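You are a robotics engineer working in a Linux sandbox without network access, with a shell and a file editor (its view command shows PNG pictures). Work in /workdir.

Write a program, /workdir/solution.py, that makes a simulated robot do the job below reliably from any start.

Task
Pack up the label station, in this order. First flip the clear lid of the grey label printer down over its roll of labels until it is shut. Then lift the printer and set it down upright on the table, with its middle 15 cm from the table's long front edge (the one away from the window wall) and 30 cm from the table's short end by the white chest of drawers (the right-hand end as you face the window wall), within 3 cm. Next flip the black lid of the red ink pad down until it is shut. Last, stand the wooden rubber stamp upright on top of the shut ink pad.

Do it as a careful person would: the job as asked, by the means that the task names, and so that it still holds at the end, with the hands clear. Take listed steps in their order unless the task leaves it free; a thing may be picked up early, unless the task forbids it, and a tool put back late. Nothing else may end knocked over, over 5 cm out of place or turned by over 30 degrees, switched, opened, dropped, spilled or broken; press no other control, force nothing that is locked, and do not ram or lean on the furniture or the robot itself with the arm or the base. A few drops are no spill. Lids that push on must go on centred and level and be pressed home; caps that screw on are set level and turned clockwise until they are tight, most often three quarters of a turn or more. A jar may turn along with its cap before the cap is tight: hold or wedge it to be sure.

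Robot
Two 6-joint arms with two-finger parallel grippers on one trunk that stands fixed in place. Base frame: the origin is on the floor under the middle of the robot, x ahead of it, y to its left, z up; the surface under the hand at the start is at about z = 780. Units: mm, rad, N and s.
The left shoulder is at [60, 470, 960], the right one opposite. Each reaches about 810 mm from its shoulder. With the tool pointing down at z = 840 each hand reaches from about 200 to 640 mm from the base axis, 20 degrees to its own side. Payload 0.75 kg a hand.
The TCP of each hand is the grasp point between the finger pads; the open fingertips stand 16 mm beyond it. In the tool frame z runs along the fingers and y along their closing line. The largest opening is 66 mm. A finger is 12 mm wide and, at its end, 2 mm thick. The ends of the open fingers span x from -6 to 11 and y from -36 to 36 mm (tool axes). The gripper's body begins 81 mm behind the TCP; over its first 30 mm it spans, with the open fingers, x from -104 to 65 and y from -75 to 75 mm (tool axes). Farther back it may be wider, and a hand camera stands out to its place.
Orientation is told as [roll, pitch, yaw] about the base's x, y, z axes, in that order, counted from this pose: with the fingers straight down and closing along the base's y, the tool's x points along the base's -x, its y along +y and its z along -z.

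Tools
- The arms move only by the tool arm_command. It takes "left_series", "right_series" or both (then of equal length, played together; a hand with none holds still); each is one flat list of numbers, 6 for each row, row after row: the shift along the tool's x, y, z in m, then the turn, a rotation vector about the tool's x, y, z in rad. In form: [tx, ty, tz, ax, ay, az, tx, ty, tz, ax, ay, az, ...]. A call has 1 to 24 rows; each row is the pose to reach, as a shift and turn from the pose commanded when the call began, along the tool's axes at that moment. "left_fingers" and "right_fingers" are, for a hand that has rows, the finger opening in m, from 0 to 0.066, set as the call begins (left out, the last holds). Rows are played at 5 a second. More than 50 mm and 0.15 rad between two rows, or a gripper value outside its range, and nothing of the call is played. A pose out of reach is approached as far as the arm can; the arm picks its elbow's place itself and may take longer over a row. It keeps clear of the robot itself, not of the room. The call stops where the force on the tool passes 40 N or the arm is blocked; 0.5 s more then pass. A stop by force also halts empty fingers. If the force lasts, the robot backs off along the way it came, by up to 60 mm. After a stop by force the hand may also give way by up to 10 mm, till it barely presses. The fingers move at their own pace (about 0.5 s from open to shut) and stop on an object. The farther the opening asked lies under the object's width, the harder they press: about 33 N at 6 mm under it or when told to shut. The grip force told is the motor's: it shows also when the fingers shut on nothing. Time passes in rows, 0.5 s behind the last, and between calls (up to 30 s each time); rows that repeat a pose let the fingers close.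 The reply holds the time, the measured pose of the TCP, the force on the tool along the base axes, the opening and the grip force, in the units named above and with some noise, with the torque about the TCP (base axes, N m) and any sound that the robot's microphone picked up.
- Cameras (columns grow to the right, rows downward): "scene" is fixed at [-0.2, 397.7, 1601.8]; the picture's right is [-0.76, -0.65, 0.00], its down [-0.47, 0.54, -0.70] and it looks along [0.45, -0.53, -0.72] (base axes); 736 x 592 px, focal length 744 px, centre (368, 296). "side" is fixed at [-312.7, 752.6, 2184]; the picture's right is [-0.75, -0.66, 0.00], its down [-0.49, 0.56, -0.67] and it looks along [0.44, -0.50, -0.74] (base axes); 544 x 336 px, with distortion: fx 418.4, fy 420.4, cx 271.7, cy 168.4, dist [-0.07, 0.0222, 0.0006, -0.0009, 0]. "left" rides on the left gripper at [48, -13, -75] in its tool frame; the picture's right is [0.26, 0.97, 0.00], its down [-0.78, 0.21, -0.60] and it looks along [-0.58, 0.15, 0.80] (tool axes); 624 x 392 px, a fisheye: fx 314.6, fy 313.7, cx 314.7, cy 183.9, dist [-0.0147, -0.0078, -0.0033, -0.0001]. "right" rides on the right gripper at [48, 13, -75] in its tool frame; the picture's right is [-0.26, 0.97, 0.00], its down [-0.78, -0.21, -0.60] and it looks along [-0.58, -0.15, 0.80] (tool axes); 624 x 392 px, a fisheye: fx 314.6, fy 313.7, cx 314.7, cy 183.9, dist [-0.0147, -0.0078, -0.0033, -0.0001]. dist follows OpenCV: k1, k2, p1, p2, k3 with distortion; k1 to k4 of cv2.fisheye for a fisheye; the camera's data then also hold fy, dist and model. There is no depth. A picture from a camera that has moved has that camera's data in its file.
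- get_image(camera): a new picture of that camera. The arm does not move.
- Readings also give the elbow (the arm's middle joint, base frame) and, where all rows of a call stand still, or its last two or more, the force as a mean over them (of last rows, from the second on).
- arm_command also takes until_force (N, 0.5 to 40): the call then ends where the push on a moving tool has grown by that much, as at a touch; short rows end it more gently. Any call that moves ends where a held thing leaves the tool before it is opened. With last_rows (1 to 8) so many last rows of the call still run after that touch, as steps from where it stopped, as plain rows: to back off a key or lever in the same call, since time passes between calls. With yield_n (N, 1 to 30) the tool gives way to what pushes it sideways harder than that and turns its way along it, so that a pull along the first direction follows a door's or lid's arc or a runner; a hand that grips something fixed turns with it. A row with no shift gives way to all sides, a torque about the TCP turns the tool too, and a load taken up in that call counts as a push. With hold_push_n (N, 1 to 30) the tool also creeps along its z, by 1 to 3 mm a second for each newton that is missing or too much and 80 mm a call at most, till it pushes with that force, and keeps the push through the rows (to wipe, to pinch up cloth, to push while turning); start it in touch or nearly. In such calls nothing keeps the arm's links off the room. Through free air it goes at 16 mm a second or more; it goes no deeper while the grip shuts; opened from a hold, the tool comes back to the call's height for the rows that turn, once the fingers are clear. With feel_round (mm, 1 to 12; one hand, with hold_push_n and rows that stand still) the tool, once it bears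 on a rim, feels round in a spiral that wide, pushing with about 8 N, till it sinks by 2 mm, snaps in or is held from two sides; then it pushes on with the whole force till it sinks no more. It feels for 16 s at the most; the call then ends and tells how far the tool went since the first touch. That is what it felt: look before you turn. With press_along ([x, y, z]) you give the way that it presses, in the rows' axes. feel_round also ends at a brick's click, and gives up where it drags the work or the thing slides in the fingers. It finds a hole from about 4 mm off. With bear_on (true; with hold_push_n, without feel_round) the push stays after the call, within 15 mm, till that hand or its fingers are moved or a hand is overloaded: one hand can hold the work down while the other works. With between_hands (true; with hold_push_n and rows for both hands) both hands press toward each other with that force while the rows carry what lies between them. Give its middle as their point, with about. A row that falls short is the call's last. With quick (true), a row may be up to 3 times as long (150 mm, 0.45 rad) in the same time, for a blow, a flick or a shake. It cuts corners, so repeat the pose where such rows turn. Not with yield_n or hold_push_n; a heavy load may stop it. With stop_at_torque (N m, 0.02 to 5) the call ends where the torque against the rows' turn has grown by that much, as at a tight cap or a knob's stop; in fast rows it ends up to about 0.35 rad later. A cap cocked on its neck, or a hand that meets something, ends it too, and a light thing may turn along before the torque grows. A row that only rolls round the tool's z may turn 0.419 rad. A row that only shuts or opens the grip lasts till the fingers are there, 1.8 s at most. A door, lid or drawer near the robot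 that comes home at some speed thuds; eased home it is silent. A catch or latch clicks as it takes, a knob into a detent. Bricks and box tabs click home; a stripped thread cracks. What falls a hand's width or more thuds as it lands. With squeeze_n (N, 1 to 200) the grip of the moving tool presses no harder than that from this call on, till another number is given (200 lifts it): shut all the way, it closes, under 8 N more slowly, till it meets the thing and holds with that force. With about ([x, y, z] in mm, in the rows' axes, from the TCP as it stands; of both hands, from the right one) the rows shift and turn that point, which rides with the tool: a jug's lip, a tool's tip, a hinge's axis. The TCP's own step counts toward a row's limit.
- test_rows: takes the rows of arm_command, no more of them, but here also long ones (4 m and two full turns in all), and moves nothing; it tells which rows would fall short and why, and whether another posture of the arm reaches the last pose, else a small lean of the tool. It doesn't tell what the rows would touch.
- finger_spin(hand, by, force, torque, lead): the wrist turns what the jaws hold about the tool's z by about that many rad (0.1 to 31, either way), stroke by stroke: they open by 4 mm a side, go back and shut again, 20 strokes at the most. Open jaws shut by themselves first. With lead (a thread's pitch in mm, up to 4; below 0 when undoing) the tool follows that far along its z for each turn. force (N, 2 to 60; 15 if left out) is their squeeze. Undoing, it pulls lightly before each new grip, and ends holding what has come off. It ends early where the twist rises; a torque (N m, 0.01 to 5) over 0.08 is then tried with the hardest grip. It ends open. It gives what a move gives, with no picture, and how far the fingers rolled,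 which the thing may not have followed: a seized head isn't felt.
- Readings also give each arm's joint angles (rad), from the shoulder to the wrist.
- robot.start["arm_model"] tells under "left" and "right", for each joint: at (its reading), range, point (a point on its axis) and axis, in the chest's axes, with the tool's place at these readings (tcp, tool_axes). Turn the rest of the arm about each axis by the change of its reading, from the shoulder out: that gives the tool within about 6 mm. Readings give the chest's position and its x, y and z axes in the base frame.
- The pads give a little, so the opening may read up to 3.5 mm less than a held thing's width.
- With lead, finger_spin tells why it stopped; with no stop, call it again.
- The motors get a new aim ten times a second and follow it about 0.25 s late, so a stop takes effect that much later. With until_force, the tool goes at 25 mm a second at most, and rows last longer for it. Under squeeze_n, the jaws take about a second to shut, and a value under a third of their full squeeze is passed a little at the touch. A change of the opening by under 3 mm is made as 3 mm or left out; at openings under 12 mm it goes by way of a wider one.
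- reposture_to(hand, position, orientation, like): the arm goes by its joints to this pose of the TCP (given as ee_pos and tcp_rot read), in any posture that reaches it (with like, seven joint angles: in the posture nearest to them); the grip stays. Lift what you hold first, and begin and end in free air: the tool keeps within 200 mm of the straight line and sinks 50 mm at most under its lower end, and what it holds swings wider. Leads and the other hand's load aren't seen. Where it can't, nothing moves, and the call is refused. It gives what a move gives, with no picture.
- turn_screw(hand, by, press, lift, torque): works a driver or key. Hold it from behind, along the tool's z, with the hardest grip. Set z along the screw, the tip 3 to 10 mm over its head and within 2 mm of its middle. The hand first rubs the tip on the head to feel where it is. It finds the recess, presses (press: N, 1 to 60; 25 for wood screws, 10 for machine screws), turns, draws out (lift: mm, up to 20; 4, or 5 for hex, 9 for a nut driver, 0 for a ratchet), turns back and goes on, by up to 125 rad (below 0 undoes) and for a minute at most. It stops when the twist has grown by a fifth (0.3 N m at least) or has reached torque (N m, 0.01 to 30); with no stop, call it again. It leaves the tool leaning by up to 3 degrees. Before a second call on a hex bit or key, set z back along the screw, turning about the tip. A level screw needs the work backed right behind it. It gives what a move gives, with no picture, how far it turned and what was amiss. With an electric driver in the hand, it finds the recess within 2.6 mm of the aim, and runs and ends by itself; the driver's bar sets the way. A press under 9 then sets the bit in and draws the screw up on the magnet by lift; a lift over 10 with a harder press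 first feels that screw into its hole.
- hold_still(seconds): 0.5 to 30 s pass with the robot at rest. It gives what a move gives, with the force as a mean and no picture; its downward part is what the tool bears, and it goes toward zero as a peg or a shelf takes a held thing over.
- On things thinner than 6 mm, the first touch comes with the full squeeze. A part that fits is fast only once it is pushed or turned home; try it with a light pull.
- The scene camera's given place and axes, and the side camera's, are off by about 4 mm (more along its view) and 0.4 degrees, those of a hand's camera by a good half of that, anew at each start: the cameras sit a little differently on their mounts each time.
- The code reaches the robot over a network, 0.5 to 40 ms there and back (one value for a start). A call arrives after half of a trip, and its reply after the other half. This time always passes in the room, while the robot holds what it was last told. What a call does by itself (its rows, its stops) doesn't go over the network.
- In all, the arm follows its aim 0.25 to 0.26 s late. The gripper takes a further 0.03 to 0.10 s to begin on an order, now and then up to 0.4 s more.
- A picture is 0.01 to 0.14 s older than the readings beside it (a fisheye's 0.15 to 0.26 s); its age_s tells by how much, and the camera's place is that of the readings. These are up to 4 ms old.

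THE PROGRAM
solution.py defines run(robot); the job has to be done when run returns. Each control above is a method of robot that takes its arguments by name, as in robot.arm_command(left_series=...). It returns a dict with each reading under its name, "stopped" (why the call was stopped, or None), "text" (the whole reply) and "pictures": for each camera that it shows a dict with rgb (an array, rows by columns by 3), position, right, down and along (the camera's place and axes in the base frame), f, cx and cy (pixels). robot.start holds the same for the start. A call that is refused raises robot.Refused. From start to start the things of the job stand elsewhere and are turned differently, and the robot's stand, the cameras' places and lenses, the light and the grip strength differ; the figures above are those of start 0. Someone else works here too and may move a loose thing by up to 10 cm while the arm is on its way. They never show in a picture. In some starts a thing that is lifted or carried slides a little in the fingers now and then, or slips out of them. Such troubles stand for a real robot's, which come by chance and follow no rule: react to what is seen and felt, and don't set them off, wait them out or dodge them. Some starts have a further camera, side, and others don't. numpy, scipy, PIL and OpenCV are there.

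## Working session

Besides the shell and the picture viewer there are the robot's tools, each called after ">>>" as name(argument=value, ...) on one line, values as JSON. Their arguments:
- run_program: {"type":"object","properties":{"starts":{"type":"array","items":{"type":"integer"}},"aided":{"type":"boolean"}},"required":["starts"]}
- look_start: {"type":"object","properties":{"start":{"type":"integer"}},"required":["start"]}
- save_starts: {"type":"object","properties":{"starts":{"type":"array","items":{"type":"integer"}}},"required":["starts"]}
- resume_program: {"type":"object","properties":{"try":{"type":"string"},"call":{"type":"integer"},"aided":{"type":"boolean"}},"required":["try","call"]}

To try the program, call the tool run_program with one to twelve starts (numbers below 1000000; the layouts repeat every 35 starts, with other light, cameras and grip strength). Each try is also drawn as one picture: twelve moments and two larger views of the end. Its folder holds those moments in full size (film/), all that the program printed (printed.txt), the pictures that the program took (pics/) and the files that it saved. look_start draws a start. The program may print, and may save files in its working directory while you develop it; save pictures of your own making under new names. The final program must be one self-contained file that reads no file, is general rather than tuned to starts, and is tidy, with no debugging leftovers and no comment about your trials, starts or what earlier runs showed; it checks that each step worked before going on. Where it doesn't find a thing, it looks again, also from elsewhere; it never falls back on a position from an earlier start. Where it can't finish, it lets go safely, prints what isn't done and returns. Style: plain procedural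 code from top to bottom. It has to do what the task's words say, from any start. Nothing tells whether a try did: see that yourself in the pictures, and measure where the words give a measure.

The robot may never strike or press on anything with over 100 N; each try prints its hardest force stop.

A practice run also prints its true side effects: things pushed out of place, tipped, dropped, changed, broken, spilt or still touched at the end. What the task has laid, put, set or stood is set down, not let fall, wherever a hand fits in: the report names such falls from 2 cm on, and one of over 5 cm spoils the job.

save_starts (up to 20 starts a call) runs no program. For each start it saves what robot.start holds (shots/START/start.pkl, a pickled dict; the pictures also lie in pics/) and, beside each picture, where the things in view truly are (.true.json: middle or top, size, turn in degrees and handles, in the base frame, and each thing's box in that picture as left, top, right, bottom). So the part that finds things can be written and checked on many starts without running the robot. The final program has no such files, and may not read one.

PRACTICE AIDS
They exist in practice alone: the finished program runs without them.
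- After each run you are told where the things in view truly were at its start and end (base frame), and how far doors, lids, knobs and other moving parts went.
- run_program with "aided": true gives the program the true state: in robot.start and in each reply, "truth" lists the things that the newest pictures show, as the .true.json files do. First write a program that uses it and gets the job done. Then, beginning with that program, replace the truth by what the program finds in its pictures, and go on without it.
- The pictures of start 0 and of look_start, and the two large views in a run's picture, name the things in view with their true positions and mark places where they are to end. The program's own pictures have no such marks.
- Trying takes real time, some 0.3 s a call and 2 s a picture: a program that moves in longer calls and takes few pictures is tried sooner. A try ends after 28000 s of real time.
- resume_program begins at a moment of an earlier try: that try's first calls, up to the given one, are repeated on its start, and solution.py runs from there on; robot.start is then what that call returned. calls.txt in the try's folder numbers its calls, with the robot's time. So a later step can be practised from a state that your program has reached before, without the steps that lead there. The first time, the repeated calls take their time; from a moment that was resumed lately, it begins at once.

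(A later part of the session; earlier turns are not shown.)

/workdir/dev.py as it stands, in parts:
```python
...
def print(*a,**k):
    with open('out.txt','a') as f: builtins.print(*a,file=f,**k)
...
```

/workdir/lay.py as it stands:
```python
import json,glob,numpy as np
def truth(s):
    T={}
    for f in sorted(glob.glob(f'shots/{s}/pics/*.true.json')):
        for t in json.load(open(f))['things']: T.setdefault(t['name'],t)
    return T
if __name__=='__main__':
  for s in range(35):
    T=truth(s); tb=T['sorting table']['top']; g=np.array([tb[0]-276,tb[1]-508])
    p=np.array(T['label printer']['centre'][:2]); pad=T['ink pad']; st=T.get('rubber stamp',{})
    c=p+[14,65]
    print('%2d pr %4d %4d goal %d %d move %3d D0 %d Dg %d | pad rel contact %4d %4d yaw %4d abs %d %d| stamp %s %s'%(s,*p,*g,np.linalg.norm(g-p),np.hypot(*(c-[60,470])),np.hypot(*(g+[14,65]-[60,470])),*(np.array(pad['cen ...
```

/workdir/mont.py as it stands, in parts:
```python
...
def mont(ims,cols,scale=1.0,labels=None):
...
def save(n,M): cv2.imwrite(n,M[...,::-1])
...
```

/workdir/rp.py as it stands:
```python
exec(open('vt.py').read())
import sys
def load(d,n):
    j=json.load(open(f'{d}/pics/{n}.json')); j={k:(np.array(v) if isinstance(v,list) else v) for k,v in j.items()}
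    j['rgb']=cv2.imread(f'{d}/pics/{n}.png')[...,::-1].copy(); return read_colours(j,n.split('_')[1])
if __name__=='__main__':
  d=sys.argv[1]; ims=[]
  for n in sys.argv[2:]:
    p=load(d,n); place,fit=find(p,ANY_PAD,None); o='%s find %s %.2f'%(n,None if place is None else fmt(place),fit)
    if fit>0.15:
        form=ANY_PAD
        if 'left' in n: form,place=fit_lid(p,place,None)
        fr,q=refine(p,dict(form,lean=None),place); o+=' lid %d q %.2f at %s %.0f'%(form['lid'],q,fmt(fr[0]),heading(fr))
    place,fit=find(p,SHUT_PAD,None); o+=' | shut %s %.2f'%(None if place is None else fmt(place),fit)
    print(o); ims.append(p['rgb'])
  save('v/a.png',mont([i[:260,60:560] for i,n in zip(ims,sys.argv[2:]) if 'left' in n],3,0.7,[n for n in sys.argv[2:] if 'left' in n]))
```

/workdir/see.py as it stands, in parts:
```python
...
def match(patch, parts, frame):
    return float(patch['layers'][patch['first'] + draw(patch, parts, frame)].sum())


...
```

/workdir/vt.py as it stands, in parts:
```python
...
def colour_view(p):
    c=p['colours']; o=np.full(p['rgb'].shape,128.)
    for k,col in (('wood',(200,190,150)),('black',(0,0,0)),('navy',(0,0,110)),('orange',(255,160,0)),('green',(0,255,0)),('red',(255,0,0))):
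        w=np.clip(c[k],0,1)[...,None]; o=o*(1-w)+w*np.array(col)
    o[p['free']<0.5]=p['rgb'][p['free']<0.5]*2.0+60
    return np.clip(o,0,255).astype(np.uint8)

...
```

```bash
cd /workdir && cat printer.py; cat vt.py; cat b.sh final.sh; cat m_flat.py
```

```text
# ---------------------------------------------------------------- the printer
# Its frame has x running from the label tray to the hinge of the lid.

LID_HINGE = np.array([110.0, 0.0, 63.0])
PRINTER_WEIGHT = 8.5
TAB_PITCH = 79
LIFT = 42.0
MOST_ROLL = 21


def printer_view(frame, x, y, z, az=0):
    tip, az = at(frame, x, y, z), heading(frame) + az
    return tip, aim(az, steepest('right', tip, az, 84, 55, 548))


def sweep_pose(frame, x, y, z):
    """The fingers reach in from the printer's right, at an offset from the hinge."""
    tip, az = at(frame, *(LID_HINGE + [x, y, z])), heading(frame) + 68
    return tip, aim(az, steepest('right', tip, az, 42, 15, 535))


def flip_printer_lid(frame):
    """Sweep the lid forward from behind and press on it; tells if the latch was heard to take."""
    on_lid = lambda z: (at(frame, *(LID_HINGE + [-88, -35, z])), frame[1] @ aim(55, 52))
    arc = [sweep_pose(frame, 40 * np.sin(a) - 84 * np.cos(a), -42, 40 * np.cos(a) + 84 * np.sin(a) + 5)
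           for a in np.radians([100, 85, 70, 55, 40, 25, 10])]
    behind = [sweep_pose(frame, *p) for p in ((-20, -140, 115), (92, -115, 72), (92, -42, 72))]
    STATE['heard'] = ''
    if move('right', behind, fingers=0) or move('right', arc + [on_lid(52)], step=15):
        return False
    for z, push in ((42, 0), (38, 0), (36, 3), (36, 6), (36, 9), (36, 12), (36, 15)):
        if move('right', [on_lid(z)], step=6, push=push) or 'click' in STATE['heard']:
            break
    r1('click%d' % push, 'right', frame)  # DEV
    move('right', [on_lid(70)])
    return 'click' in STATE['heard']


def look_and_flip(frame):
    """Find the printer and flip its lid; returns its frame and whether the latch was heard."""
    STATE['clear height'] = 220
    frame = look_at('right', PRINTER, lambda f: printer_view(f, -60, 0, 175), frame)
    frame = look_at('right', PRINTER, lambda f: printer_view(f, -65, -55, 165, 55), frame)
    latched = flip_printer_lid(frame)
    if latched:
        STATE['clear height'] = 150
    return frame, latched


def shut_printer_lid():
    frame = None
    for _ in range(3):
        frame, latched = look_and_flip(frame)
        if latched:
            return frame
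    raise Unfinished("the printer's lid does not latch")


def tab_pose(frame, x, z):
    return at(frame, x, 1, z), frame[1] @ aim(0, TAB_PITCH)


def holds_tab():
    return 45 < opening('right') < 52


def pinch_tab(frame):
    """The printer is wider than the gripper opens; only the tab of its latched lid fits between the fingers.
    They narrow on the way down to keep off the latch beside it."""
    settle('right', tab_pose(frame, -2, 106), 10, fingers=58)
    if move('right', [tab_pose(frame, -2, 91)], 4, hold=1):
        return False
    r1('down', 'right', frame)  # DEV
    set_fingers('right', 52)
    move('right', [tab_pose(frame, -1.5, 85)], 2, hold=1)
    set_fingers('right', 0)
    r1('shut', 'right', frame)  # DEV
    return holds_tab()


def holding_pose(frame, shift, roll):
    """The hand's pose when the pinched printer is shifted and tipped about its left bottom edge."""
    edge, R = at(frame, 0, 65, 0), turn(-np.radians(roll) * frame[1][:, 0])
    tip, tool = tab_pose(frame, -1.5, 85)
    return edge + shift + R @ (tip - edge), R @ tool


def held_at(frame):
    """The shift and the roll of the pinched printer."""
    tip, tool = planned('right')
    roll = -np.degrees(np.arcsin(tool[2, 1]))
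    return tip - holding_pose(frame, 0 * UP, roll)[0], roll


def least_roll(frame, shift, shoulder_angle):
    """How far the printer must tip to be shifted without the shoulder rising above an angle."""
    low, high = 0, 45
    for _ in range(12):
        roll = (low + high) / 2
        if inverse('right', *holding_pose(frame, shift, roll), STATE['right']['q'])[1] < shoulder_angle:
            low = roll
        else:
            high = roll
    return low


def carry_printer(frame, goal):
    """Lift the pinched printer, take it toward the goal and set it down.
    Far out the shoulder can hold this load but not raise it. There it stays put while the elbow lifts and
    the wrist swings the printer inward, maybe only a part of the way; it lands on an edge and is eased flat.
    Returns where the printer should then be, and whether it was held all the way."""
    far = apart(frame[0], shoulder('right')) > 465
    shoulder_angle = STATE['right']['q'][1] if far else -np.inf
    roll = lambda shift: least_roll(frame, shift, shoulder_angle)

    def shift_to(shift, step, push=-PRINTER_WEIGHT):
        here = held_at(frame)[0]
        stages = np.linspace(here, shift, 2 + int(np.linalg.norm(shift - here) / 8))[1:]
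        return move('right', [holding_pose(frame, s, roll(s)) for s in stages], step, push)

    way = next(w for w in np.linspace(goal - frame[0], 0 * UP, 21) if roll(w) < MOST_ROLL)
    dprint('hop r %.0f way %s of %s roll %.0f' % (apart(frame[0], shoulder('right')), fmt(way), fmt(goal - frame[0]), roll(way)))  # DEV
    STATE['right']['way'][1] = 0
    stopped = shift_to(4 * UP, 1.5) or shift_to(LIFT * UP, 4) or shift_to(way + (LIFT - roll(way)) * UP, 8)
    r1('leg', 'right', frame, True)  # DEV
    if stopped:
        way = held_at(frame)[0] * LEVEL
    if holds_tab():
        shift_to(way + 6 * UP, 4)
    if holds_tab():
        shift_to(way - 2 * UP, 1.5, 0)
    if holds_tab():
        rolls = np.r_[np.arange(held_at(frame)[1], 0, -1.5), 0]
        move('right', [holding_pose(frame, way - 2 * UP, r) for r in rolls], 4)
    r1('leg', 'right', frame, True)  # DEV
    return (frame[0] + way, frame[1]), holds_tab() and not stopped


def printer_hangs(frame):
    picture = take_picture('right')
    place, fit = find(picture, PRINTER, frame) if picture else (None, 0)
    if fit > 0.15: dprint('  hang %.2f %.0f' % (fit, refine(picture, PRINTER, place)[0][0][2] - TABLE_Z))  # DEV
    return fit > 0.15 and refine(picture, PRINTER, place)[0][0][2] > TABLE_Z + 13


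def let_go_of_tab(frame):
    """Open the fingers and draw them up, leaning away from the latch, against which one of them can jam."""
    set_fingers('right', 58)
    tip, tool = planned('right')
    for lean in (10, 14, 18):
        halfway, leaning = (tool @ turn([np.radians(angle), 0, 0]) for angle in (lean / 2, lean))
        move('right', [(tip, tool), (tip + 2 * UP, halfway), (tip + 4 * UP, leaning)], 4)
        move('right', [(at_height(tip, 125), leaning)], 8, hold=2)
        if not printer_hangs(frame):
            return


def as_seen(point):
    """Where the right hand's camera will show a point close below it. The learnt zeros take out the hand's
    lean, but only about a quarter of the shift that they give the fingertips is real."""
    return point + 0.75 * (measured('right')[0] - forward('right', read_joints('right'))[0]) * LEVEL


def move_printer(frame):
    goal = find_printer_goal()
    set_down = False
    for attempt in range(10):
        frame = look_at('right', PRINTER, lambda f: tab_pose(f, -22, 125), frame)
        place = as_seen(goal)
        if set_down and apart(frame[0], place) < 10 + attempt // 2:
            dprint('placed', fmt(frame[0] - place))  # DEV
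            return
        pinched = pinch_tab(frame)
        if pinched:
            frame, set_down = carry_printer(frame, place)
        let_go_of_tab(frame)
        if not pinched:
            frame, _ = look_and_flip(frame)
    raise Unfinished('the printer does not get to its place')
import pickle,glob,json,time
exec(open('dbg.py').read()); exec(open('arm.py').read()); exec(open('see.py').read())
from mont import *
from lay import truth as tr0
STATE.update(model=pickle.load(open('shots/0/start.pkl','rb'))['arm_model'],chest=np.array([0,0,960.]))
def logs(pat='031_*'):
    for d in sorted(p[:-8] for p in glob.glob('runs/'+pat+'/log.pkl')):
        for l in pickle.load(open(d+'/log.pkl','rb')):
            l['start']=int(d.split('start')[1]); yield l
def colour_view(p):
    c=p['colours']; o=np.full(p['rgb'].shape,128.)
    for k,col in (('wood',(200,190,150)),('black',(0,0,0)),('navy',(0,0,110)),('orange',(255,160,0)),('green',(0,255,0)),('red',(255,0,0))):
        w=np.clip(c[k],0,1)[...,None]; o=o*(1-w)+w*np.array(col)
    o[p['free']<0.5]=p['rgb'][p['free']<0.5]*2.0+60
    return np.clip(o,0,255).astype(np.uint8)

def overlay(p,model,frame,size=320):
    parts=model['parts']; mid=np.mean([q.mean(0) for _,q in parts],0)
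    pa=close_up(p,frame[0]+frame[1]@mid,model['reach'])
    w=cv2.resize(pa['where'].astype(np.float32),(size,size),interpolation=cv2.INTER_LINEAR)
    im=cv2.remap(p['rgb'],w[...,0],w[...,1],cv2.INTER_CUBIC); im=(255*(im/255.)**0.7).astype(np.uint8)
    for c,q in parts:
        if c.startswith('not'): continue
        d=(q@frame[1].T+frame[0]-pa['position'])@pa['axes'].T
        f=((d[:,:2]/d[:,2:]*pa['f']+PATCH/2+0.5)*size/PATCH-0.5)*16
        cv2.polylines(im,[cv2.convexHull(f.astype(np.int32))],True,(0,255,255),1,cv2.LINE_AA,4)
    return im
def wrap(a,m=360): return (a+m/2)%m-m/2
MODELS={'label printer':(lambda:PRINTER,90,360),'ink pad':(lambda:pad_model(100),0,360),'rubber stamp':(lambda:STAMP,0,180)}
./mk2.sh see.py look.py table.py printer.py pad.py ${1:-main.py} && python3 -c "import solution"
#!/bin/bash
cd /workdir; cat head.txt arm.py see.py look.py table.py printer.py pad.py main.py | grep -v '# DEV$' > final.py
python3 -m pyflakes final.py 2>/dev/null; python3 -c "import final" && wc -l final.py


# ---------------------------------------------------------------- the job

def run(robot):
    global flip_pad_lid
    begin(robot)
    to_do = ["shut the printer's lid", 'put the printer in its place',
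             "shut the ink pad's lid", 'stand the stamp on the ink pad']
    real = flip_pad_lid
    def fake(f):
        global flip_pad_lid
        flip_pad_lid = real
        stroke([at(f,0,y,z) for y,z in ((10,64),(70,64),(92,50))],8)
    flip_pad_lid = fake
    try:
        park('left')
        printer = shut_printer_lid()
        to_do.pop(0)
        move_printer(printer)
        to_do.pop(0)
        park('right')
        pad = shut_pad_lid()
        to_do.pop(0)
        stand_stamp_on_pad(pad)
        print('The label station is packed up.')
    except (Unfinished, robot.Refused) as reason:
        print(f'Stopped because {reason}. Not done: {"; ".join(to_do)}.')
    for hand in HANDS:
        try:
            park(hand)
        except (Unfinished, robot.Refused) as reason:
            print(f'The {hand} hand is not drawn back because {reason}.')
    dprint('END', to_do); dev_save()  # DEV
```

```bash
cd /workdir && cat arm.py
```

```text
import numpy as np
import cv2
from scipy.spatial.transform import Rotation

HANDS = ('left', 'right')
TABLE_Z = 780.0
UP = np.array([0.0, 0.0, 1.0])
LEVEL = np.array([1.0, 1.0, 0.0])
STATE = {}


class Unfinished(Exception):
    """A step cannot be completed."""


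# ---------------------------------------------------------------- geometry
# A pose or frame is a pair (point, axes) in the base frame; a hand's point is between its fingertips.

def turn(vector):
    return Rotation.from_rotvec(vector).as_matrix()


def turn_between(a, b):
    return Rotation.from_matrix(b @ a.T).as_rotvec()


def yaw_turn(degrees):
    return turn([0, 0, np.radians(degrees)])


def azimuth(v):
    return np.degrees(np.arctan2(v[1], v[0]))


def heading(frame):
    return azimuth(frame[1][:, 0])


def unit(v):
    return v / np.linalg.norm(v)


def apart(a, b):
    """The level distance between two points."""
    return np.linalg.norm((a - b)[:2])


def at(frame, *point):
    return frame[0] + frame[1] @ np.array(point, float)


def at_height(point, height):
    return np.array([point[0], point[1], TABLE_Z + height])


def aim(az, pitch):
    """Tool axes with the fingers toward az, pitched down by so many degrees, and closing level."""
    ahead, y, _ = yaw_turn(az).T
    z = ahead * np.cos(np.radians(pitch)) - UP * np.sin(np.radians(pitch))
    return np.c_[np.cross(y, z), y, z]


def between(a, b, step, swing=0.13):
    """Poses from a (left out) to b, at most step mm and swing rad apart."""
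    w = turn_between(a[1], b[1])
    n = max(1, int(np.ceil(max(np.linalg.norm(b[0] - a[0]) / step, np.linalg.norm(w) / swing))))
    return [(a[0] + (b[0] - a[0]) * k / n, turn(w * k / n) @ a[1]) for k in range(1, n + 1)]


# ---------------------------------------------------------------- arm kinematics

JOINTS = [0, 1, 3, 4, 5, 6]
TOOL_DOWN = np.diag([-1.0, 1.0, -1.0])
TIP = 16.0
WRIST = 216.0
MOST_STRETCH = 595.0
STIFFNESS = np.array([150.0, 140.0, 240.0, 75.0, 80.0, 60.0])
ZERO_DOUBT = np.radians([1.4, 0.5, 0.5, 2.5, 2.5, 3.5])


def forward(hand, q):
    """Fingertip point, tool axes, Jacobian at the fingertips and a point on each joint's axis."""
    m = STATE['model'][hand]
    R, t = np.eye(3), STATE['chest']
    points, axes = [], []
    for i, angle in zip(JOINTS, q):
        a, p = unit(np.array(m['axis'][i])), np.array(m['point'][i])
        points.append(R @ p + t)
        axes.append(R @ a)
        step = turn(a * (angle - m['at'][i]))
        t = t + R @ (p - step @ p)
        R = R @ step
    u, _, vt = np.linalg.svd(R @ np.array(m['tool_axes']).T)
    tool = u @ vt
    tip = R @ np.array(m['tcp']) + t + TIP * tool[:, 2]
    points, axes = np.array(points), np.array(axes)
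    return tip, tool, np.vstack([np.cross(axes, tip - points).T / 1000, axes.T]), points


def inverse(hand, tip, tool, q):
    """The joint angles near q that come closest to a pose without straightening the elbow."""
    arm = shoulder_to_wrist(hand, tip, tool)
    tip = tip - unit(arm) * max(0, np.linalg.norm(arm) - MOST_STRETCH)
    low, high = np.array(STATE['model'][hand]['range'])[JOINTS].T
    weight = np.array([1, 1, 1, 0.3, 0.3, 0.3])
    for _ in range(80):
        p, R, J, _ = forward(hand, q)
        miss = np.r_[(tip - p) / 1000, turn_between(R, tool)] * weight
        if np.abs(miss).max() < 2e-5:
            break
        J = J * weight[:, None]
        d = np.linalg.solve(J.T @ J + 1e-5 * np.eye(6), J.T @ miss)
        q = np.clip(q + d * min(1, 0.2 / np.abs(d).max()), low, high)
    return q


def shoulder(hand):
    return np.array(STATE['model'][hand]['point'][1]) + STATE['chest']


def shoulder_to_wrist(hand, tip, tool):
    return tip - WRIST * tool[:, 2] - shoulder(hand)


def stretch(hand, tip, tool):
    return np.linalg.norm(shoulder_to_wrist(hand, tip, tool))


def outward(hand, point):
    return azimuth(point - shoulder(hand))


def steepest(hand, tip, az, most=88, least=35, limit=540):
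    """The steepest pitch toward az that reaches a point without stretching the arm too far."""
    return next((p for p in range(most, least, -1) if stretch(hand, tip, aim(az, p)) < limit), least)


# ---------------------------------------------------------------- moving the soft arms

def note(reply):
    """Keep the readings and the sounds of a reply."""
    if 'time' in reply:
        STATE['reading'] = reply
    STATE['heard'] += ' '.join(line for line in reply.get('text', '').split('\n') if line.startswith('heard'))
    dev_reply(reply)  # DEV
    return reply


def read_joints(hand):
    return np.array(STATE['reading'][hand + '_joint angles'])[JOINTS]


def read_pose(hand):
    r = STATE['reading']
    tool = Rotation.from_euler('xyz', r[hand + '_tcp_rot']).as_matrix() @ TOOL_DOWN
    return np.array(r[hand + '_ee_pos']) + TIP * tool[:, 2], tool


def joints(hand):
    """The joint angles, corrected for what the hand's camera has shown of their zeros."""
    return read_joints(hand) + STATE[hand]['zero']


def measured(hand):
    return forward(hand, joints(hand))[:2]


def planned(hand):
    return forward(hand, STATE[hand]['q'])[:2]


def shortfall(hand):
    return planned(hand)[0] - measured(hand)[0]


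def opening(hand):
    return STATE['reading'][hand + '_grip_width']


def restart_plan(hand):
    STATE[hand].update(command=read_pose(hand), q=joints(hand), way=np.zeros(6), load=np.zeros(3), trim=np.zeros(6))


def play(hand, rows, fingers):
    """Send commanded fingertip poses; returns why they were stopped, if they were."""
    for first in range(0, len(rows), 24):
        p, R = STATE[hand]['command']
        tcp = p - TIP * R[:, 2]
        call = {hand + '_series': [float(v) for t, T in rows[first:first + 24] for v in np.r_[
            R.T @ (t - TIP * T[:, 2] - tcp) / 1000, Rotation.from_matrix(R.T @ T).as_rotvec()]]}
        if fingers is not None:
            call[hand + '_fingers'] = fingers / 1000
        reply = note(STATE['robot'].arm_command(**call))
        if reply['stopped'] or 'out of reach' in reply['text']:
            restart_plan(hand)
            return reply['stopped'] or 'out of reach'
        STATE[hand]['command'] = rows[first:first + 24][-1]
    return None


def command_for(hand, q, way):
    """The pose to command so that the joints come to rest at q despite sag, load and friction."""
    arm = STATE[hand]
    _, tool, J, points = forward(hand, q)
    lever = apart(points[4] + 100 * tool[:, 2], points[0])
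    sag = np.array([0, 5.8e-5 * lever - 0.005, 0.0058, 0, 0, 0]) + J[:3].T @ arm['load'] / STIFFNESS
    friction = np.array([0.001, 3.7e-5 * lever, 0.0072, 0.002, 0.003, 0.003])
    return forward(hand, q - arm['zero'] - sag + friction * way - arm['trim'])[:2]


def by_turns(hand, before, q, way):
    """Commands that drive shoulder and elbow one after the other, the rising one first.
    Near full stretch their friction together would read as a force that stops the arm."""
    rising, sinking = (1, 2) if way[1] < 0 else (2, 1)
    stages = np.linspace(before, q, 2 + int(abs(q[1] - before[1]) / 0.014))
    rise, sink = way.copy(), way.copy()
    rise[sinking], sink[rising] = -0.4, 0.4
    commands = []
    for a, b in zip(stages, stages[1:]):
        commands += [command_for(hand, np.where(np.arange(6) == sinking, a, b), rise)] * 2
        commands += [command_for(hand, b, sink)] * 2
    return commands


def move(hand, poses, step=40, push=0.0, fingers=None, hold=0):
    """Take the fingertips through poses, at step mm a row. push is the upward force expected on the hand."""
    arm = STATE[hand]
    line = [planned(hand)]
    for pose in poses:
        line += between(line[-1], pose, step)
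    rows = [arm['command']]
    for pose, load in zip(line[1:], np.linspace(arm['load'], push * UP, len(line))[1:]):
        before, q = arm['q'], inverse(hand, *pose, arm['q'])
        way = np.clip(arm['way'] + (q - before) / 0.001, -1, 1)
        arm.update(q=q, way=way, load=load)
        strained = way[1] * way[2] < -0.5 and stretch(hand, *pose) > 568
        for command in by_turns(hand, before, q, way) if strained else [command_for(hand, q, way)]:
            rows += between(rows[-1], command, 45, 0.145)
    return play(hand, rows[1:] + rows[-1:] * hold, fingers)


def settle(hand, pose, step=20, push=0.0, fingers=None, within=1.5):
    """Move to a pose and take out what the soft joints leave of the way."""
    stopped = move(hand, [pose], step, push, fingers, hold=1)
    for _ in range(3):
        if stopped or np.linalg.norm(shortfall(hand)) < within:
            break
        _, tool, J, _ = forward(hand, joints(hand))
        J = J * np.array([1, 1, 1, 0.15, 0.15, 0.15])[:, None]
        miss = np.r_[shortfall(hand) / 1000, 0.15 * turn_between(tool, planned(hand)[1])]
        STATE[hand]['trim'] -= 0.8 * np.linalg.solve(J.T @ J + 1e-4 * np.eye(6), J.T @ miss)
        stopped = move(hand, [pose], push=push, hold=1)
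    return stopped


def set_fingers(hand, width):
    move(hand, [planned(hand)], push=STATE[hand]['load'][2], fingers=width, hold=4)


def travel(hand, tip, tool, fingers=None):
    """Go up, across above everything that stands on the work area and down to a pose, and come to rest there."""
    STATE[hand]['trim'] = np.zeros(6)
    for _ in range(3):
        here, held = planned(hand)
        top = STATE['clear height'] if apart(here, tip) > 60 else 0
        path = [(at_height(p, max(p[2] - TABLE_Z, top)), R) for p, R in ((here, held), (tip, tool))]
        if not move(hand, path + [(tip, tool)], fingers=fingers, hold=2):
            return
    raise Unfinished(f'the {hand} arm is stopped on its way')


def begin(robot):
    robot.start.setdefault('arm_model', pickle.loads(MODEL))  # DEV
    STATE.update(robot=robot, reading=robot.start, heard='', model=robot.start['arm_model'],
                 chest=np.array(robot.start['chest position'], float))
    STATE['fixed cameras'] = [camera for camera in ('scene', 'side') if camera in robot.start['pictures']]
    STATE['clear height'] = 220
    dev_reply(robot.start)  # DEV
    for hand in HANDS:
        STATE[hand] = {'zero': np.zeros(6), 'doubt': np.diag(ZERO_DOUBT ** 2), 'seen': [],
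                       'mount': np.zeros(3), 'mount fit': 0.2}
        restart_plan(hand)
```

```bash
cd /workdir && ls runs/098_start5090/pics | grep png | tr '\n' ' '; echo; ls runs/098_start5092/pics | grep png | tr '\n' ' '; echo; python3 - <<'E'
import pickle
d=pickle.load(open('firstpad.pkl','rb')); print(type(d),len(d)); 
x=d[0] if isinstance(d,list) else list(d.values())[0]
print(type(x), x.keys() if isinstance(x,dict) else len(x))
E
cat dbg.py; cat reg.py; cat mont.py
```

```text
000_left.png 000_right.png 000_scene.png 000_side.png 002_scene.png 004_right.png 007_right.png 017_right.png 019_right.png 022_right.png 044_right.png 047_right.png 049_scene.png 051_left.png 061_left.png 064_left.png 065_scene.png 067_left.png 118_left.png 120_left.png 121_scene.png 123_left.png 124_side.png 126_left.png 130_scene.png 132_left.png 133_side.png 135_left.png 138_left.png 143_left.png 145_left.png 148_left.png 150_left.png 152_left.png 154_left.png 157_left.png 162_left.png 
000_left.png 000_right.png 000_scene.png 000_side.png 002_scene.png 005_right.png 007_right.png 010_right.png 020_right.png 022_right.png 025_right.png 046_right.png 049_right.png 070_right.png 072_right.png 075_scene.png 077_left.png 080_left.png 090_left.png 092_left.png 093_scene.png 095_left.png 097_left.png 148_left.png 151_left.png 152_scene.png 154_left.png 155_side.png 160_left.png 165_scene.png 167_left.png 168_side.png 173_left.png 176_left.png 178_left.png 181_left.png 183_left.png 185_left.png 194_left.png 195_scene.png 197_left.png 199_left.png 210_left.png 219_left.png 
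<class 'list'> 83
<class 'dict'> dict_keys(['tag', 'hand', 'pic', 'truth', 'width', 'zero', 'q', 'start'])
import pickle, builtins
import numpy as np
np.set_printoptions(precision=1,suppress=True,linewidth=200)
def dprint(*a,**k):
    with open('out.txt','a') as f: builtins.print(*a,file=f,**k)
def fmt(v,w=4,p=0): return ' '.join('%*.*f'%(w,p,x) for x in v)
def dev_reply(r):
    for t in r.get('truth',[]): STATE.setdefault('T',{})[t['name']]=t
    if 'time' not in r or r is STATE['robot'].start: return
    extra=[l for l in r.get('text','').split('\n') if not l.startswith(('left_','right_','time','chest','left joints','right joints','truth','stops so far'))]
    if extra: dprint('  >>',[l[:260] for l in extra])
def snap(c='scene'):
    return note(STATE['robot'].get_image(camera=c))
def truth(n): return STATE['T'][n]
def lag(hand):
    q = read_joints(hand)
    return q - inverse(hand, *STATE[hand]['command'], q)
def pose_text():
    T={t['name']:t for t in snap().get('truth',[])}
    t=truth('label printer'); c=np.array(t['centre'])
    y=[T[n]['axis'] for n in ('printer lid','printer power switch') if n in T]
    x=-np.array(T['printer lid latch']['axis']) if 'printer lid latch' in T else None
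    o=' P %s yaw %d tilt %d'%(fmt(c),t['yaw']+90,t['tilt'])
    if y and x is not None:
        y=np.array(y[0]); R=np.c_[x,y,np.cross(x,y)]
        o+=' FL,FR,RL,RR '+fmt([(c+R@[a,b,-40])[2]-780 for a,b in((-81,65),(-81,-65),(109,65),(109,-65))],3)
    return o
LOG=[]
def dev_log(tag,picture):
    LOG.append(dict(tag=tag,hand=picture['camera'],pic={k:v for k,v in picture.items() if k not in('colours','tone','free')},truth=dict(STATE.get('T',{})),width={h:opening(h) for h in HANDS},zero={h:STATE[h]['zero'].copy() for h in HANDS},q={h:read_joints(h) for h in HANDS}))
def dev_save():
    pickle.dump(LOG,open('log.pkl','wb'))
def dev_name(model):
    return {'green':'label printer','orange':'rubber stamp'}.get(model['mark'][0],'ink pad')
def dev_sight(camera,picture,model,frame,fit):
    n=dev_name(model); t=STATE.get('T',{}).get(n)
    dev_log(n+' '+model['mark'][0],picture)
    o='  t%3.0f %-5s %-7s q%.2f at %s yaw %4.0f lean %.1f'%(STATE['reading']['time'],camera,n.split()[1],fit,fmt(frame[0]),azimuth(frame[1][:,0]),np.degrees(np.arccos(min(1,frame[1][2,2]))))
    if 'lid' in model: o+=' lid %d'%model['lid']
    if 'lid' in model and 'ink pad lid' in STATE.get('T',{}): o+='/%d'%STATE['T']['ink pad lid']['now']
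    if t: o+=' | true %s yaw %d tilt %d'%(fmt(t['centre'][:2]),t['yaw']+90*(n=='label printer'),t['tilt'])
    if camera in HANDS: o+=' zero '+fmt(np.degrees(STATE[camera]['zero']),4,1)
    dprint(o)
def r1(tag,h='right',frame=None,pic=False):
    tip=measured(h)[0]
    if frame is not None: tip=frame[1].T@(tip-frame[0])
    r=STATE['reading']
    dprint('%-6s t%3.0f tip %s d%3.0f e%s F%s lag%s w%.1f g%.0f'%(tag,r['time'],fmt(tip),stretch(h,*measured(h)),fmt(-shortfall(h),3),fmt(r[h+'_ft_force'],3),fmt(1000*lag(h)[:3],3),r[h+'_grip_width'],r[h+'_gripper_force']),pose_text() if pic and 'T' in STATE else '')
def latch(tag):
    v=None
    for c in ('right','scene'):
        T={t['name']:t for t in snap(c).get('truth',[])}
        if 'printer lid latch' in T: v=T['printer lid latch']['now']; break
    t=truth('label printer'); tip=measured('right')[0]
    dprint('LATCH %-8s %s  P %s yaw %d tilt %d tip %s e %s w%.1f'%(tag,v,fmt(t['centre']),t['yaw']+90,t['tilt'],fmt(tip),fmt(-shortfall('right'),4,1),opening('right')))
def show(tag,frame):
    if 'T' not in STATE: return dprint(tag,'tip',fmt(frame[1].T@(measured('left')[0]-frame[0])),'w',opening('left'))
    T={t['name']:t for t in snap('left').get('truth',[])}
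    if 'ink pad' not in T or 'ink pad lid' not in T: T.update({t['name']:t for t in snap('scene').get('truth',[])})
    p,l=T.get('ink pad'),T.get('ink pad lid')
    r=STATE['reading']
    dprint(tag,'tip',fmt(frame[1].T@(measured('left')[0]-frame[0])),'F',fmt(r['left_ft_force'],3),'w',opening('left'),'g',r['left_gripper_force'],'pad',p and fmt(frame[1].T@(np.array(p['centre'])-frame[0])),p and (p['yaw'],p['tilt']),'lid',l and l['now'])
import glob,re,pickle,numpy as np
import solution as S
from lay import truth
S.STATE.update(model=pickle.loads(S.MODEL),chest=np.array([0,0,960.]))
rows=[]
for d in sorted(sum([glob.glob('runs/%s_*'%a) for a in ('046','047','059','069','077','086','087','088','089','097')],[])):
    try: LOG=pickle.load(open(d+'/log.pkl','rb'))
    except Exception: continue
    s=int(d.split('start')[1]); T=truth(s%35)
    L=open(d+'/out.txt').read().split('\n')
    sights=[]
    for i,l in enumerate(L):
        m=re.match(r'  t\s*(\d+) (\w+)\s+(\w+)\s+q(\S+) at',l)
        if m: sights.append((m[2],m[3],L[i+1].split()[1:3] if L[i+1].startswith('    ->') else None, any(x.startswith('hop') for x in L[:i])))
    logs=[l for l in LOG if l['tag'].split()[0] in('label','ink','rubber')]
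    if len(logs)!=len(sights): continue
    for k,(l,(cam,n,xy,hop)) in enumerate(zip(logs,sights)):
        if cam not in S.HANDS or xy is None or (n=='printer' and hop): continue
        nxt=[x for x in LOG[[id(y) for y in LOG].index(id(l))+1:]]
        if not nxt: continue
        z=nxt[0]['zero'][cam]
        name={'printer':'label printer','pad':'ink pad','stamp':'rubber stamp'}[n]
        if name not in T: continue
        c=np.array(T[name]['centre'],float); e=np.array(list(map(float,xy)))-c[:2]
        if np.linalg.norm(e)>32: continue
        tip,_,J,_=S.forward(cam,l['q'][cam]+z)
        eff=1000*J[:3]+np.cross(J[3:].T,c-tip).T
        rows.append((s,cam,n,e,(tip-S.forward(cam,l['q'][cam])[0])[:2],z))
    gs=[np.array(list(map(float,l.split()[1:3]))) for l in L if l.startswith('  goal')]
    cs=[l for l in LOG if l['tag'].startswith('corner')]
    tb=T['sorting table']['top']
    if len(gs)==len(cs):
        for g,l in zip(gs,cs):
            z=l['zero']['right']; q=l['q']['right']
            rows.append((s,'goal','g',g-[tb[0]-281,tb[1]-508],(S.forward('right',q+z)[0]-S.forward('right',q)[0])[:2],z))
pickle.dump(rows,open('reg.pkl','wb'))

for cam in ('left','right','goal'):
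    R=[r for r in rows if r[1]==cam and np.linalg.norm(r[3])<35]
    A=np.vstack([np.c_[r[4],np.eye(2)] for r in R]); b=np.concatenate([r[3] for r in R])
    k=np.linalg.lstsq(A,b,rcond=None)[0]
    print(cam,len(R),len({r[0] for r in R}),k.round(2).tolist(),'rms',b.reshape(-1,2).std(0).round(1),(b-A@k).reshape(-1,2).std(0).round(1),'effect rms',A.std(0).round(1))
import pickle,sys
import numpy as np, cv2
def mont(ims,cols,scale=1.0,labels=None):
    h=max(i.shape[0] for i in ims); w=max(i.shape[1] for i in ims)
    rows=(len(ims)+cols-1)//cols
    M=np.zeros((rows*h,cols*w,3),np.uint8)
    for k,i in enumerate(ims):
        r,c=divmod(k,cols)
        i=i.copy()
        if labels: cv2.putText(i,str(labels[k]),(5,22),0,0.7,(255,255,0),2)
        M[r*h:r*h+i.shape[0],c*w:c*w+i.shape[1]]=i
    if scale!=1: M=cv2.resize(M,None,fx=scale,fy=scale,interpolation=cv2.INTER_AREA)
    return M
def save(n,M): cv2.imwrite(n,M[...,::-1])
if __name__=='__main__':
    cam=sys.argv[1]; ss=[int(a) for a in sys.argv[3:]]
    ims=[pickle.load(open(f'shots/{s}/start.pkl','rb'))['pictures'][cam]['rgb'] for s in ss]
    save(sys.argv[2],mont(ims,3,1.0,ss))
```

```bash
cd /workdir && python3 rp.py runs/098_start5090 $(ls runs/098_start5090/pics | grep 'left.png' | sed 's/.png//' | tail -n 14)
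```

```text
120_left find  353  120   21 0.35 lid 100 q 0.36 at  353  119  780 19 | shut  700   19  -86 0.45
123_left find  354  120   19 0.30 lid 100 q 0.30 at  354  119  780 18 | shut  702   23  -85 0.46
126_left find  354  119   18 0.32 lid 100 q 0.32 at  354  120  780 19 | shut  703   20  -86 0.45
132_left find  354  119   19 0.29 lid 100 q 0.30 at  355  119  780 18 | shut  702   25   95 0.47
135_left find  354  120   19 0.36 lid 100 q 0.37 at  354  119  780 18 | shut  703   18  -86 0.44
138_left find None -1.00 | shut  228 -104   -5 0.26Traceback (most recent call last):
  File "/workdir/rp.py", line 9, in <module>
    p=load(d,n); place,fit=find(p,ANY_PAD,None); o='%s find %s %.2f'%(n,None if place is None else fmt(place),fit)
                           ~~~~^^^^^^^^^^^^^^^^
  File "<string>", line 201, in find
  File "<string>", line 179, in candidates
TypeError: 'NoneType' object is not subscriptable
```

```bash
cd /workdir && cat lay.py; python3 - <<'E'
from lay import truth
import numpy as np
for s in range(35):
    T=truth(s)
    if s==0:
        for k,v in T.items(): print(k,{a:b for a,b in v.items() if a in('centre','size','top','yaw')})
    print(s,[ (n.split()[1],np.round(T[n]['centre'][:2]).astype(int).tolist(),round(T[n]['yaw'])) for n in ('ink pad','rubber stamp') if n in T], T['sorting table']['top'] if 'sorting table' in T else None, [ (k,np.round(v['centre'][:2]).tolist()) for k,v in T.items() if 'scale' in k and 'centre' in v])
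E
```

```text
import json,glob,numpy as np
def truth(s):
    T={}
    for f in sorted(glob.glob(f'shots/{s}/pics/*.true.json')):
        for t in json.load(open(f))['things']: T.setdefault(t['name'],t)
    return T
if __name__=='__main__':
  for s in range(35):
    T=truth(s); tb=T['sorting table']['top']; g=np.array([tb[0]-276,tb[1]-508])
    p=np.array(T['label printer']['centre'][:2]); pad=T['ink pad']; st=T.get('rubber stamp',{})
    c=p+[14,65]
    print('%2d pr %4d %4d goal %d %d move %3d D0 %d Dg %d | pad rel contact %4d %4d yaw %4d abs %d %d| stamp %s %s'%(s,*p,*g,np.linalg.norm(g-p),np.hypot(*(c-[60,470])),np.hypot(*(g+[14,65]-[60,470])),*(np.array(pad['centre'][:2])-c),pad['yaw'],*pad['centre'][:2],st.get('centre',[0,0])[:2],st.get('yaw')))
printer lid {'centre': [517.0, -136.0, 890.0]}
label printer {'centre': [369.0, -136.0, 820.0], 'size': [130.0, 218.0, 79.0], 'yaw': -90.0}
sorting table {'top': [706.0, 258.0, 780.0], 'size': [1585.0, 832.0], 'yaw': -90.0}
ink pad lid {'centre': [421.0, 45.0, 822.0]}
rubber stamp {'centre': [492.0, 267.0, 819.0], 'size': [62.0, 32.0, 78.0], 'yaw': 118.0}
ink pad {'centre': [389.0, 82.0, 787.0], 'size': [110.0, 71.0, 13.0], 'yaw': -139.0}
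print key {'centre': [321.0, -176.0, 858.0]}
printer lid latch {'centre': [356.0, -181.0, 864.0]}
printer power switch {'centre': [320.0, -96.0, 859.0]}
label roll {'centre': [413.0, -136.0, 828.0], 'size': [72.0, 72.0, 64.0], 'yaw': 0.0}
parcel scale tare button {'centre': [655.0, -101.0, 809.0]}
delivery card {'centre': [630.0, -260.0, 780.0], 'size': [127.0, 76.0, 0.0], 'yaw': -90.0}
mailing bag {'centre': [665.0, 241.0, 793.0], 'size': [154.0, 216.0, 26.0], 'yaw': -164.0}
0 [('pad', [389, 82], -139), ('stamp', [492, 267], 118)] [706.0, 258.0, 780.0] [('parcel scale tare button', [655.0, -101.0])]
1 [('pad', [383, 117], 31), ('stamp', [522, 164], -88)] [706.0, 258.0, 780.0] []
2 [('pad', [323, 187], -56), ('stamp', [272, 399], -124)] [656.0, 308.0, 780.0] []
3 [('pad', [353, 162], -36), ('stamp', [427, 405], 173)] [706.0, 308.0, 780.0] []
4 [('pad', [414, 41], 93), ('stamp', [519, 235], -108)] [706.0, 207.0, 780.0] [('parcel scale tare button', [655.0, -151.0])]
5 [('pad', [276, 185], 28), ('stamp', [286, 300], -102)] [656.0, 308.0, 780.0] []
6 [('pad', [497, 79], 149), ('stamp', [524, 258], -112)] [756.0, 257.0, 780.0] []
7 [('pad', [381, 13], 65), ('stamp', [346, 360], 102)] [656.0, 207.0, 780.0] [('parcel scale tare button', [605.0, -151.0])]
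8 [('pad', [438, 209], -128), ('stamp', [318, 245], -43)] [706.0, 308.0, 780.0] []
9 [('pad', [483, 61], 8), ('stamp', [466, 355], -162)] [706.0, 308.0, 780.0] []
10 [('pad', [384, 167], -158), ('stamp', [339, 363], 53)] [706.0, 308.0, 780.0] []
11 [('pad', [295, 120], -148), ('stamp', [287, 280], 30)] [656.0, 257.0, 780.0] []
12 [('pad', [389, 192], 63), ('stamp', [515, 308], -153)] [706.0, 257.0, 780.0] []
13 [('pad', [407, 66], -150), ('stamp', [283, 319], -146)] [656.0, 258.0, 780.0] [('parcel scale tare button', [605.0, -101.0])]
14 [('pad', [429, 97], -120), ('stamp', [356, 304], 111)] [656.0, 208.0, 780.0] [('parcel scale tare button', [605.0, -151.0])]
15 [('pad', [338, 152], 22), ('stamp', [349, 375], 169)] [706.0, 257.0, 780.0] []
16 [('pad', [457, 159], -121), ('stamp', [396, 294], 51)] [756.0, 308.0, 780.0] []
17 [('pad', [392, 90], -38), ('stamp', [400, 367], 68)] [706.0, 257.0, 780.0] []
18 [('pad', [379, 84], -89), ('stamp', [543, 353], -40)] [756.0, 258.0, 780.0] [('parcel scale tare button', [705.0, -101.0])]
19 [('pad', [436, 93], -100), ('stamp', [414, 391], -75)] [706.0, 258.0, 780.0] []
20 [('pad', [477, 187], 101), ('stamp', [464, 333], 74)] [756.0, 208.0, 780.0] []
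21 [('pad', [374, 40], -7), ('stamp', [373, 358], -17)] [656.0, 258.0, 780.0] [('parcel scale tare button', [605.0, -101.0])]
22 [('pad', [369, 70], 37), ('stamp', [319, 234], -4)] [706.0, 208.0, 780.0] []
23 [('pad', [440, 59], -67), ('stamp', [460, 239], 94)] [706.0, 208.0, 780.0] [('parcel scale tare button', [655.0, -151.0])]
24 [('pad', [446, 94], 118), ('stamp', [455, 241], -106)] [706.0, 308.0, 780.0] []
25 [('pad', [381, 68], 166), ('stamp', [270, 193], 54)] [656.0, 207.0, 780.0] [('parcel scale tare button', [605.0, -151.0])]
26 [('pad', [368, 109], 175), ('stamp', [498, 246], -158)] [706.0, 208.0, 780.0] []
27 [('pad', [450, 169], 13), ('stamp', [310, 235], 102)] [706.0, 257.0, 780.0] []
28 [('pad', [505, 118], 98), ('stamp', [358, 429], -134)] [706.0, 308.0, 780.0] []
29 [('pad', [460, 164], 164), ('stamp', [329, 327], -41)] [706.0, 307.0, 780.0] []
30 [('pad', [375, 179], 62), ('stamp', [303, 350], -145)] [656.0, 258.0, 780.0] []
31 [('pad', [358, 106], 171), ('stamp', [332, 274], 99)] [656.0, 308.0, 780.0] [('parcel scale tare button', [605.0, -51.0])]
32 [('pad', [442, 118], 12), ('stamp', [386, 233], 163)] [706.0, 207.0, 780.0] []
33 [('pad', [361, 132], 97), ('stamp', [352, 293], -98)] [706.0, 307.0, 780.0] []
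34 [('pad', [363, 124], -149), ('stamp', [317, 255], -93)] [656.0, 207.0, 780.0] []
```

```bash
cd /workdir && python3 - <<'E'
exec(open('rp.py').read().split("if __name__")[0])
ims=[];lab=[]
for d,ns in (('runs/098_start5090',['051_left','118_left','123_left']),('runs/098_start5092',['148_left','151_left','185_left'])):
    for n in ns:
        p=load(d,n); ims+= [p['rgb'][:260,60:560]]; lab+=[n]
    for n in ns:
        p=load(d,n); ims+= [colour_view(p)[:260,60:560]]; lab+=[n]
save('v/a.png',mont(ims,3,0.9,lab))
E
```

```text
(no output)
```

View /workdir/v/a.png

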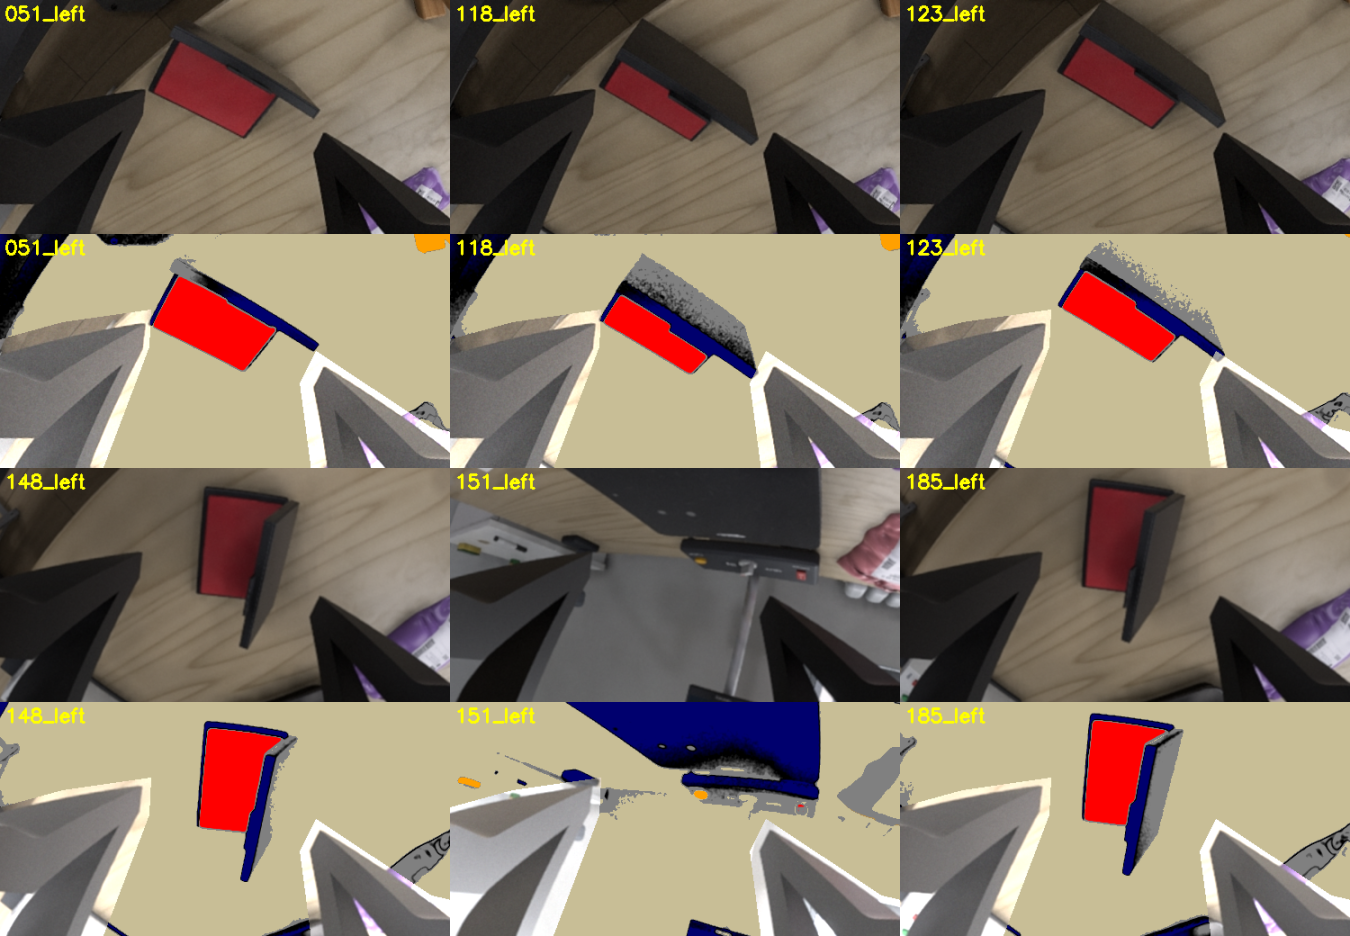

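```bash
cd /workdir && cat > q1.py <<'E'
import glob,re,numpy as np
rows=[]
for f in sorted(glob.glob('runs/0[6-9]*/out.txt')):
    for l in open(f):
        m=re.match(r'  t\s*(\d+) (\w+)\s+pad\s+q(\S+) at\s+(\S+)\s+(\S+)\s+\S+ yaw\s+(\S+) lean (\S+) lid (\d+)',l)
        if m: rows.append((m[2],int(m[8]),float(m[3]),int(m[4]),int(m[5]),f.split('/')[1]))
for cam in('left','scene','side'):
    for lid in (0,45,70,85,100,178):
        R=[r for r in rows if r[0]==cam and r[1]==lid]
        if R:
            R.sort(key=lambda r:r[2]); print(cam,lid,len(R),'median %.2f'%np.median([r[2] for r in R]),[(r[2],r[3],r[4],r[5][:3]+r[5][9:]) for r in R[:6]])
print('far',[r for r in rows if r[3]>580][:30])
E
python3 q1.py; python3 rp.py runs/098_start5092 148_left 151_left 152_scene 154_left 155_side 165_scene 167_left 168_side 185_left 194_left 195_scene 197_left 199_left
```

```text
left 0 140 median 0.88 [(0.47, 523, -18, '0674066'), (0.63, 489, -7, '0674066'), (0.64, 489, -6, '0674066'), (0.65, 509, 16, '0674066'), (0.66, 343, 160, '0885043'), (0.69, 509, 17, '0674066')]
left 45 5 median 0.66 [(0.13, 343, 163, '0875043'), (0.55, 346, 208, '0885042'), (0.66, 346, 206, '0885042'), (0.75, 349, 102, '0885043'), (0.78, 348, 102, '0885043')]
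left 70 10 median 0.66 [(0.49, 349, 160, '0885043'), (0.5, 332, 154, '0875043'), (0.63, 330, 155, '0875043'), (0.64, 389, 120, '0865041'), (0.65, 331, 154, '0875043'), (0.66, 330, 155, '0875043')]
left 85 13 median 0.74 [(0.28, 340, -26, '0895065'), (0.33, 320, 141, '0875043'), (0.62, 416, -2, '0865047'), (0.63, 415, -2, '0865047'), (0.69, 421, 38, '0865044'), (0.71, 394, 5, '0885047')]
left 100 124 median 0.85 [(0.05, 324, -106, '0895065'), (0.35, 500, 80, '0975081'), (0.5, 290, 139, '0855016'), (0.51, 508, 79, '0875046'), (0.54, 386, 122, '0695006'), (0.54, 272, 179, '0695010')]
left 178 154 median 0.91 [(0.47, 246, 220, '0845016'), (0.47, 245, 219, '0845016'), (0.48, 388, 19, '0865047'), (0.59, 413, 13, '0865047'), (0.59, 310, 78, '0975074'), (0.62, 578, 93, '0695011')]
scene 100 97 median 0.77 [(0.34, 515, 313, '0865042'), (0.42, 451, -81, '0885063'), (0.43, 346, 175, '0875043'), (0.44, 298, 125, '0855016'), (0.44, 320, 182, '0875042'), (0.44, 346, 175, '0875043')]
side 100 9 median 0.52 [(0.26, 358, 172, '0875043'), (0.42, 350, 164, '0875043'), (0.47, 436, 60, '0885063'), (0.52, 436, 60, '0875063'), (0.52, 440, 62, '0875063'), (0.59, 355, 170, '0975078')]
far []
148_left find  406  101  105 -0.07 | shut  688  -83  -87 0.42
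151_left find None -1.00 | shut None -1.00
152_scene find  394  106  -45 0.21 lid 100 q 0.23 at  397  107  780 -46 | shut  274  414  118 0.49
154_left find None -1.00 | shut  629  488  107 0.17
155_side find  411  109  -41 0.21 lid 100 q 0.22 at  411  109  780 -41 | shut  266 -305 -172 0.59
165_scene find  389   93  -27 0.24 lid 100 q 0.25 at  389   93  780 -27 | shut  231  -87   91 0.52
167_left find  395   91  -40 -0.03 | shut  685  -83  -87 0.42
168_side find  412  109  -41 0.18 lid 100 q 0.19 at  412  109  780 -40 | shut  277 -303 -172 0.60
185_left find  394   89  -41 0.00 | shut  686  -84   95 0.44
194_left find None -1.00 | shut  409  106  139 0.90
195_scene find  220  -95   64 0.16 lid 100 q 0.18 at  220  -88  780 70 | shut  399  110  -42 0.92
197_left find None -1.00 | shut  410  115  -37 0.56
199_left find None -1.00 | shut  411  114  -37 0.59
```

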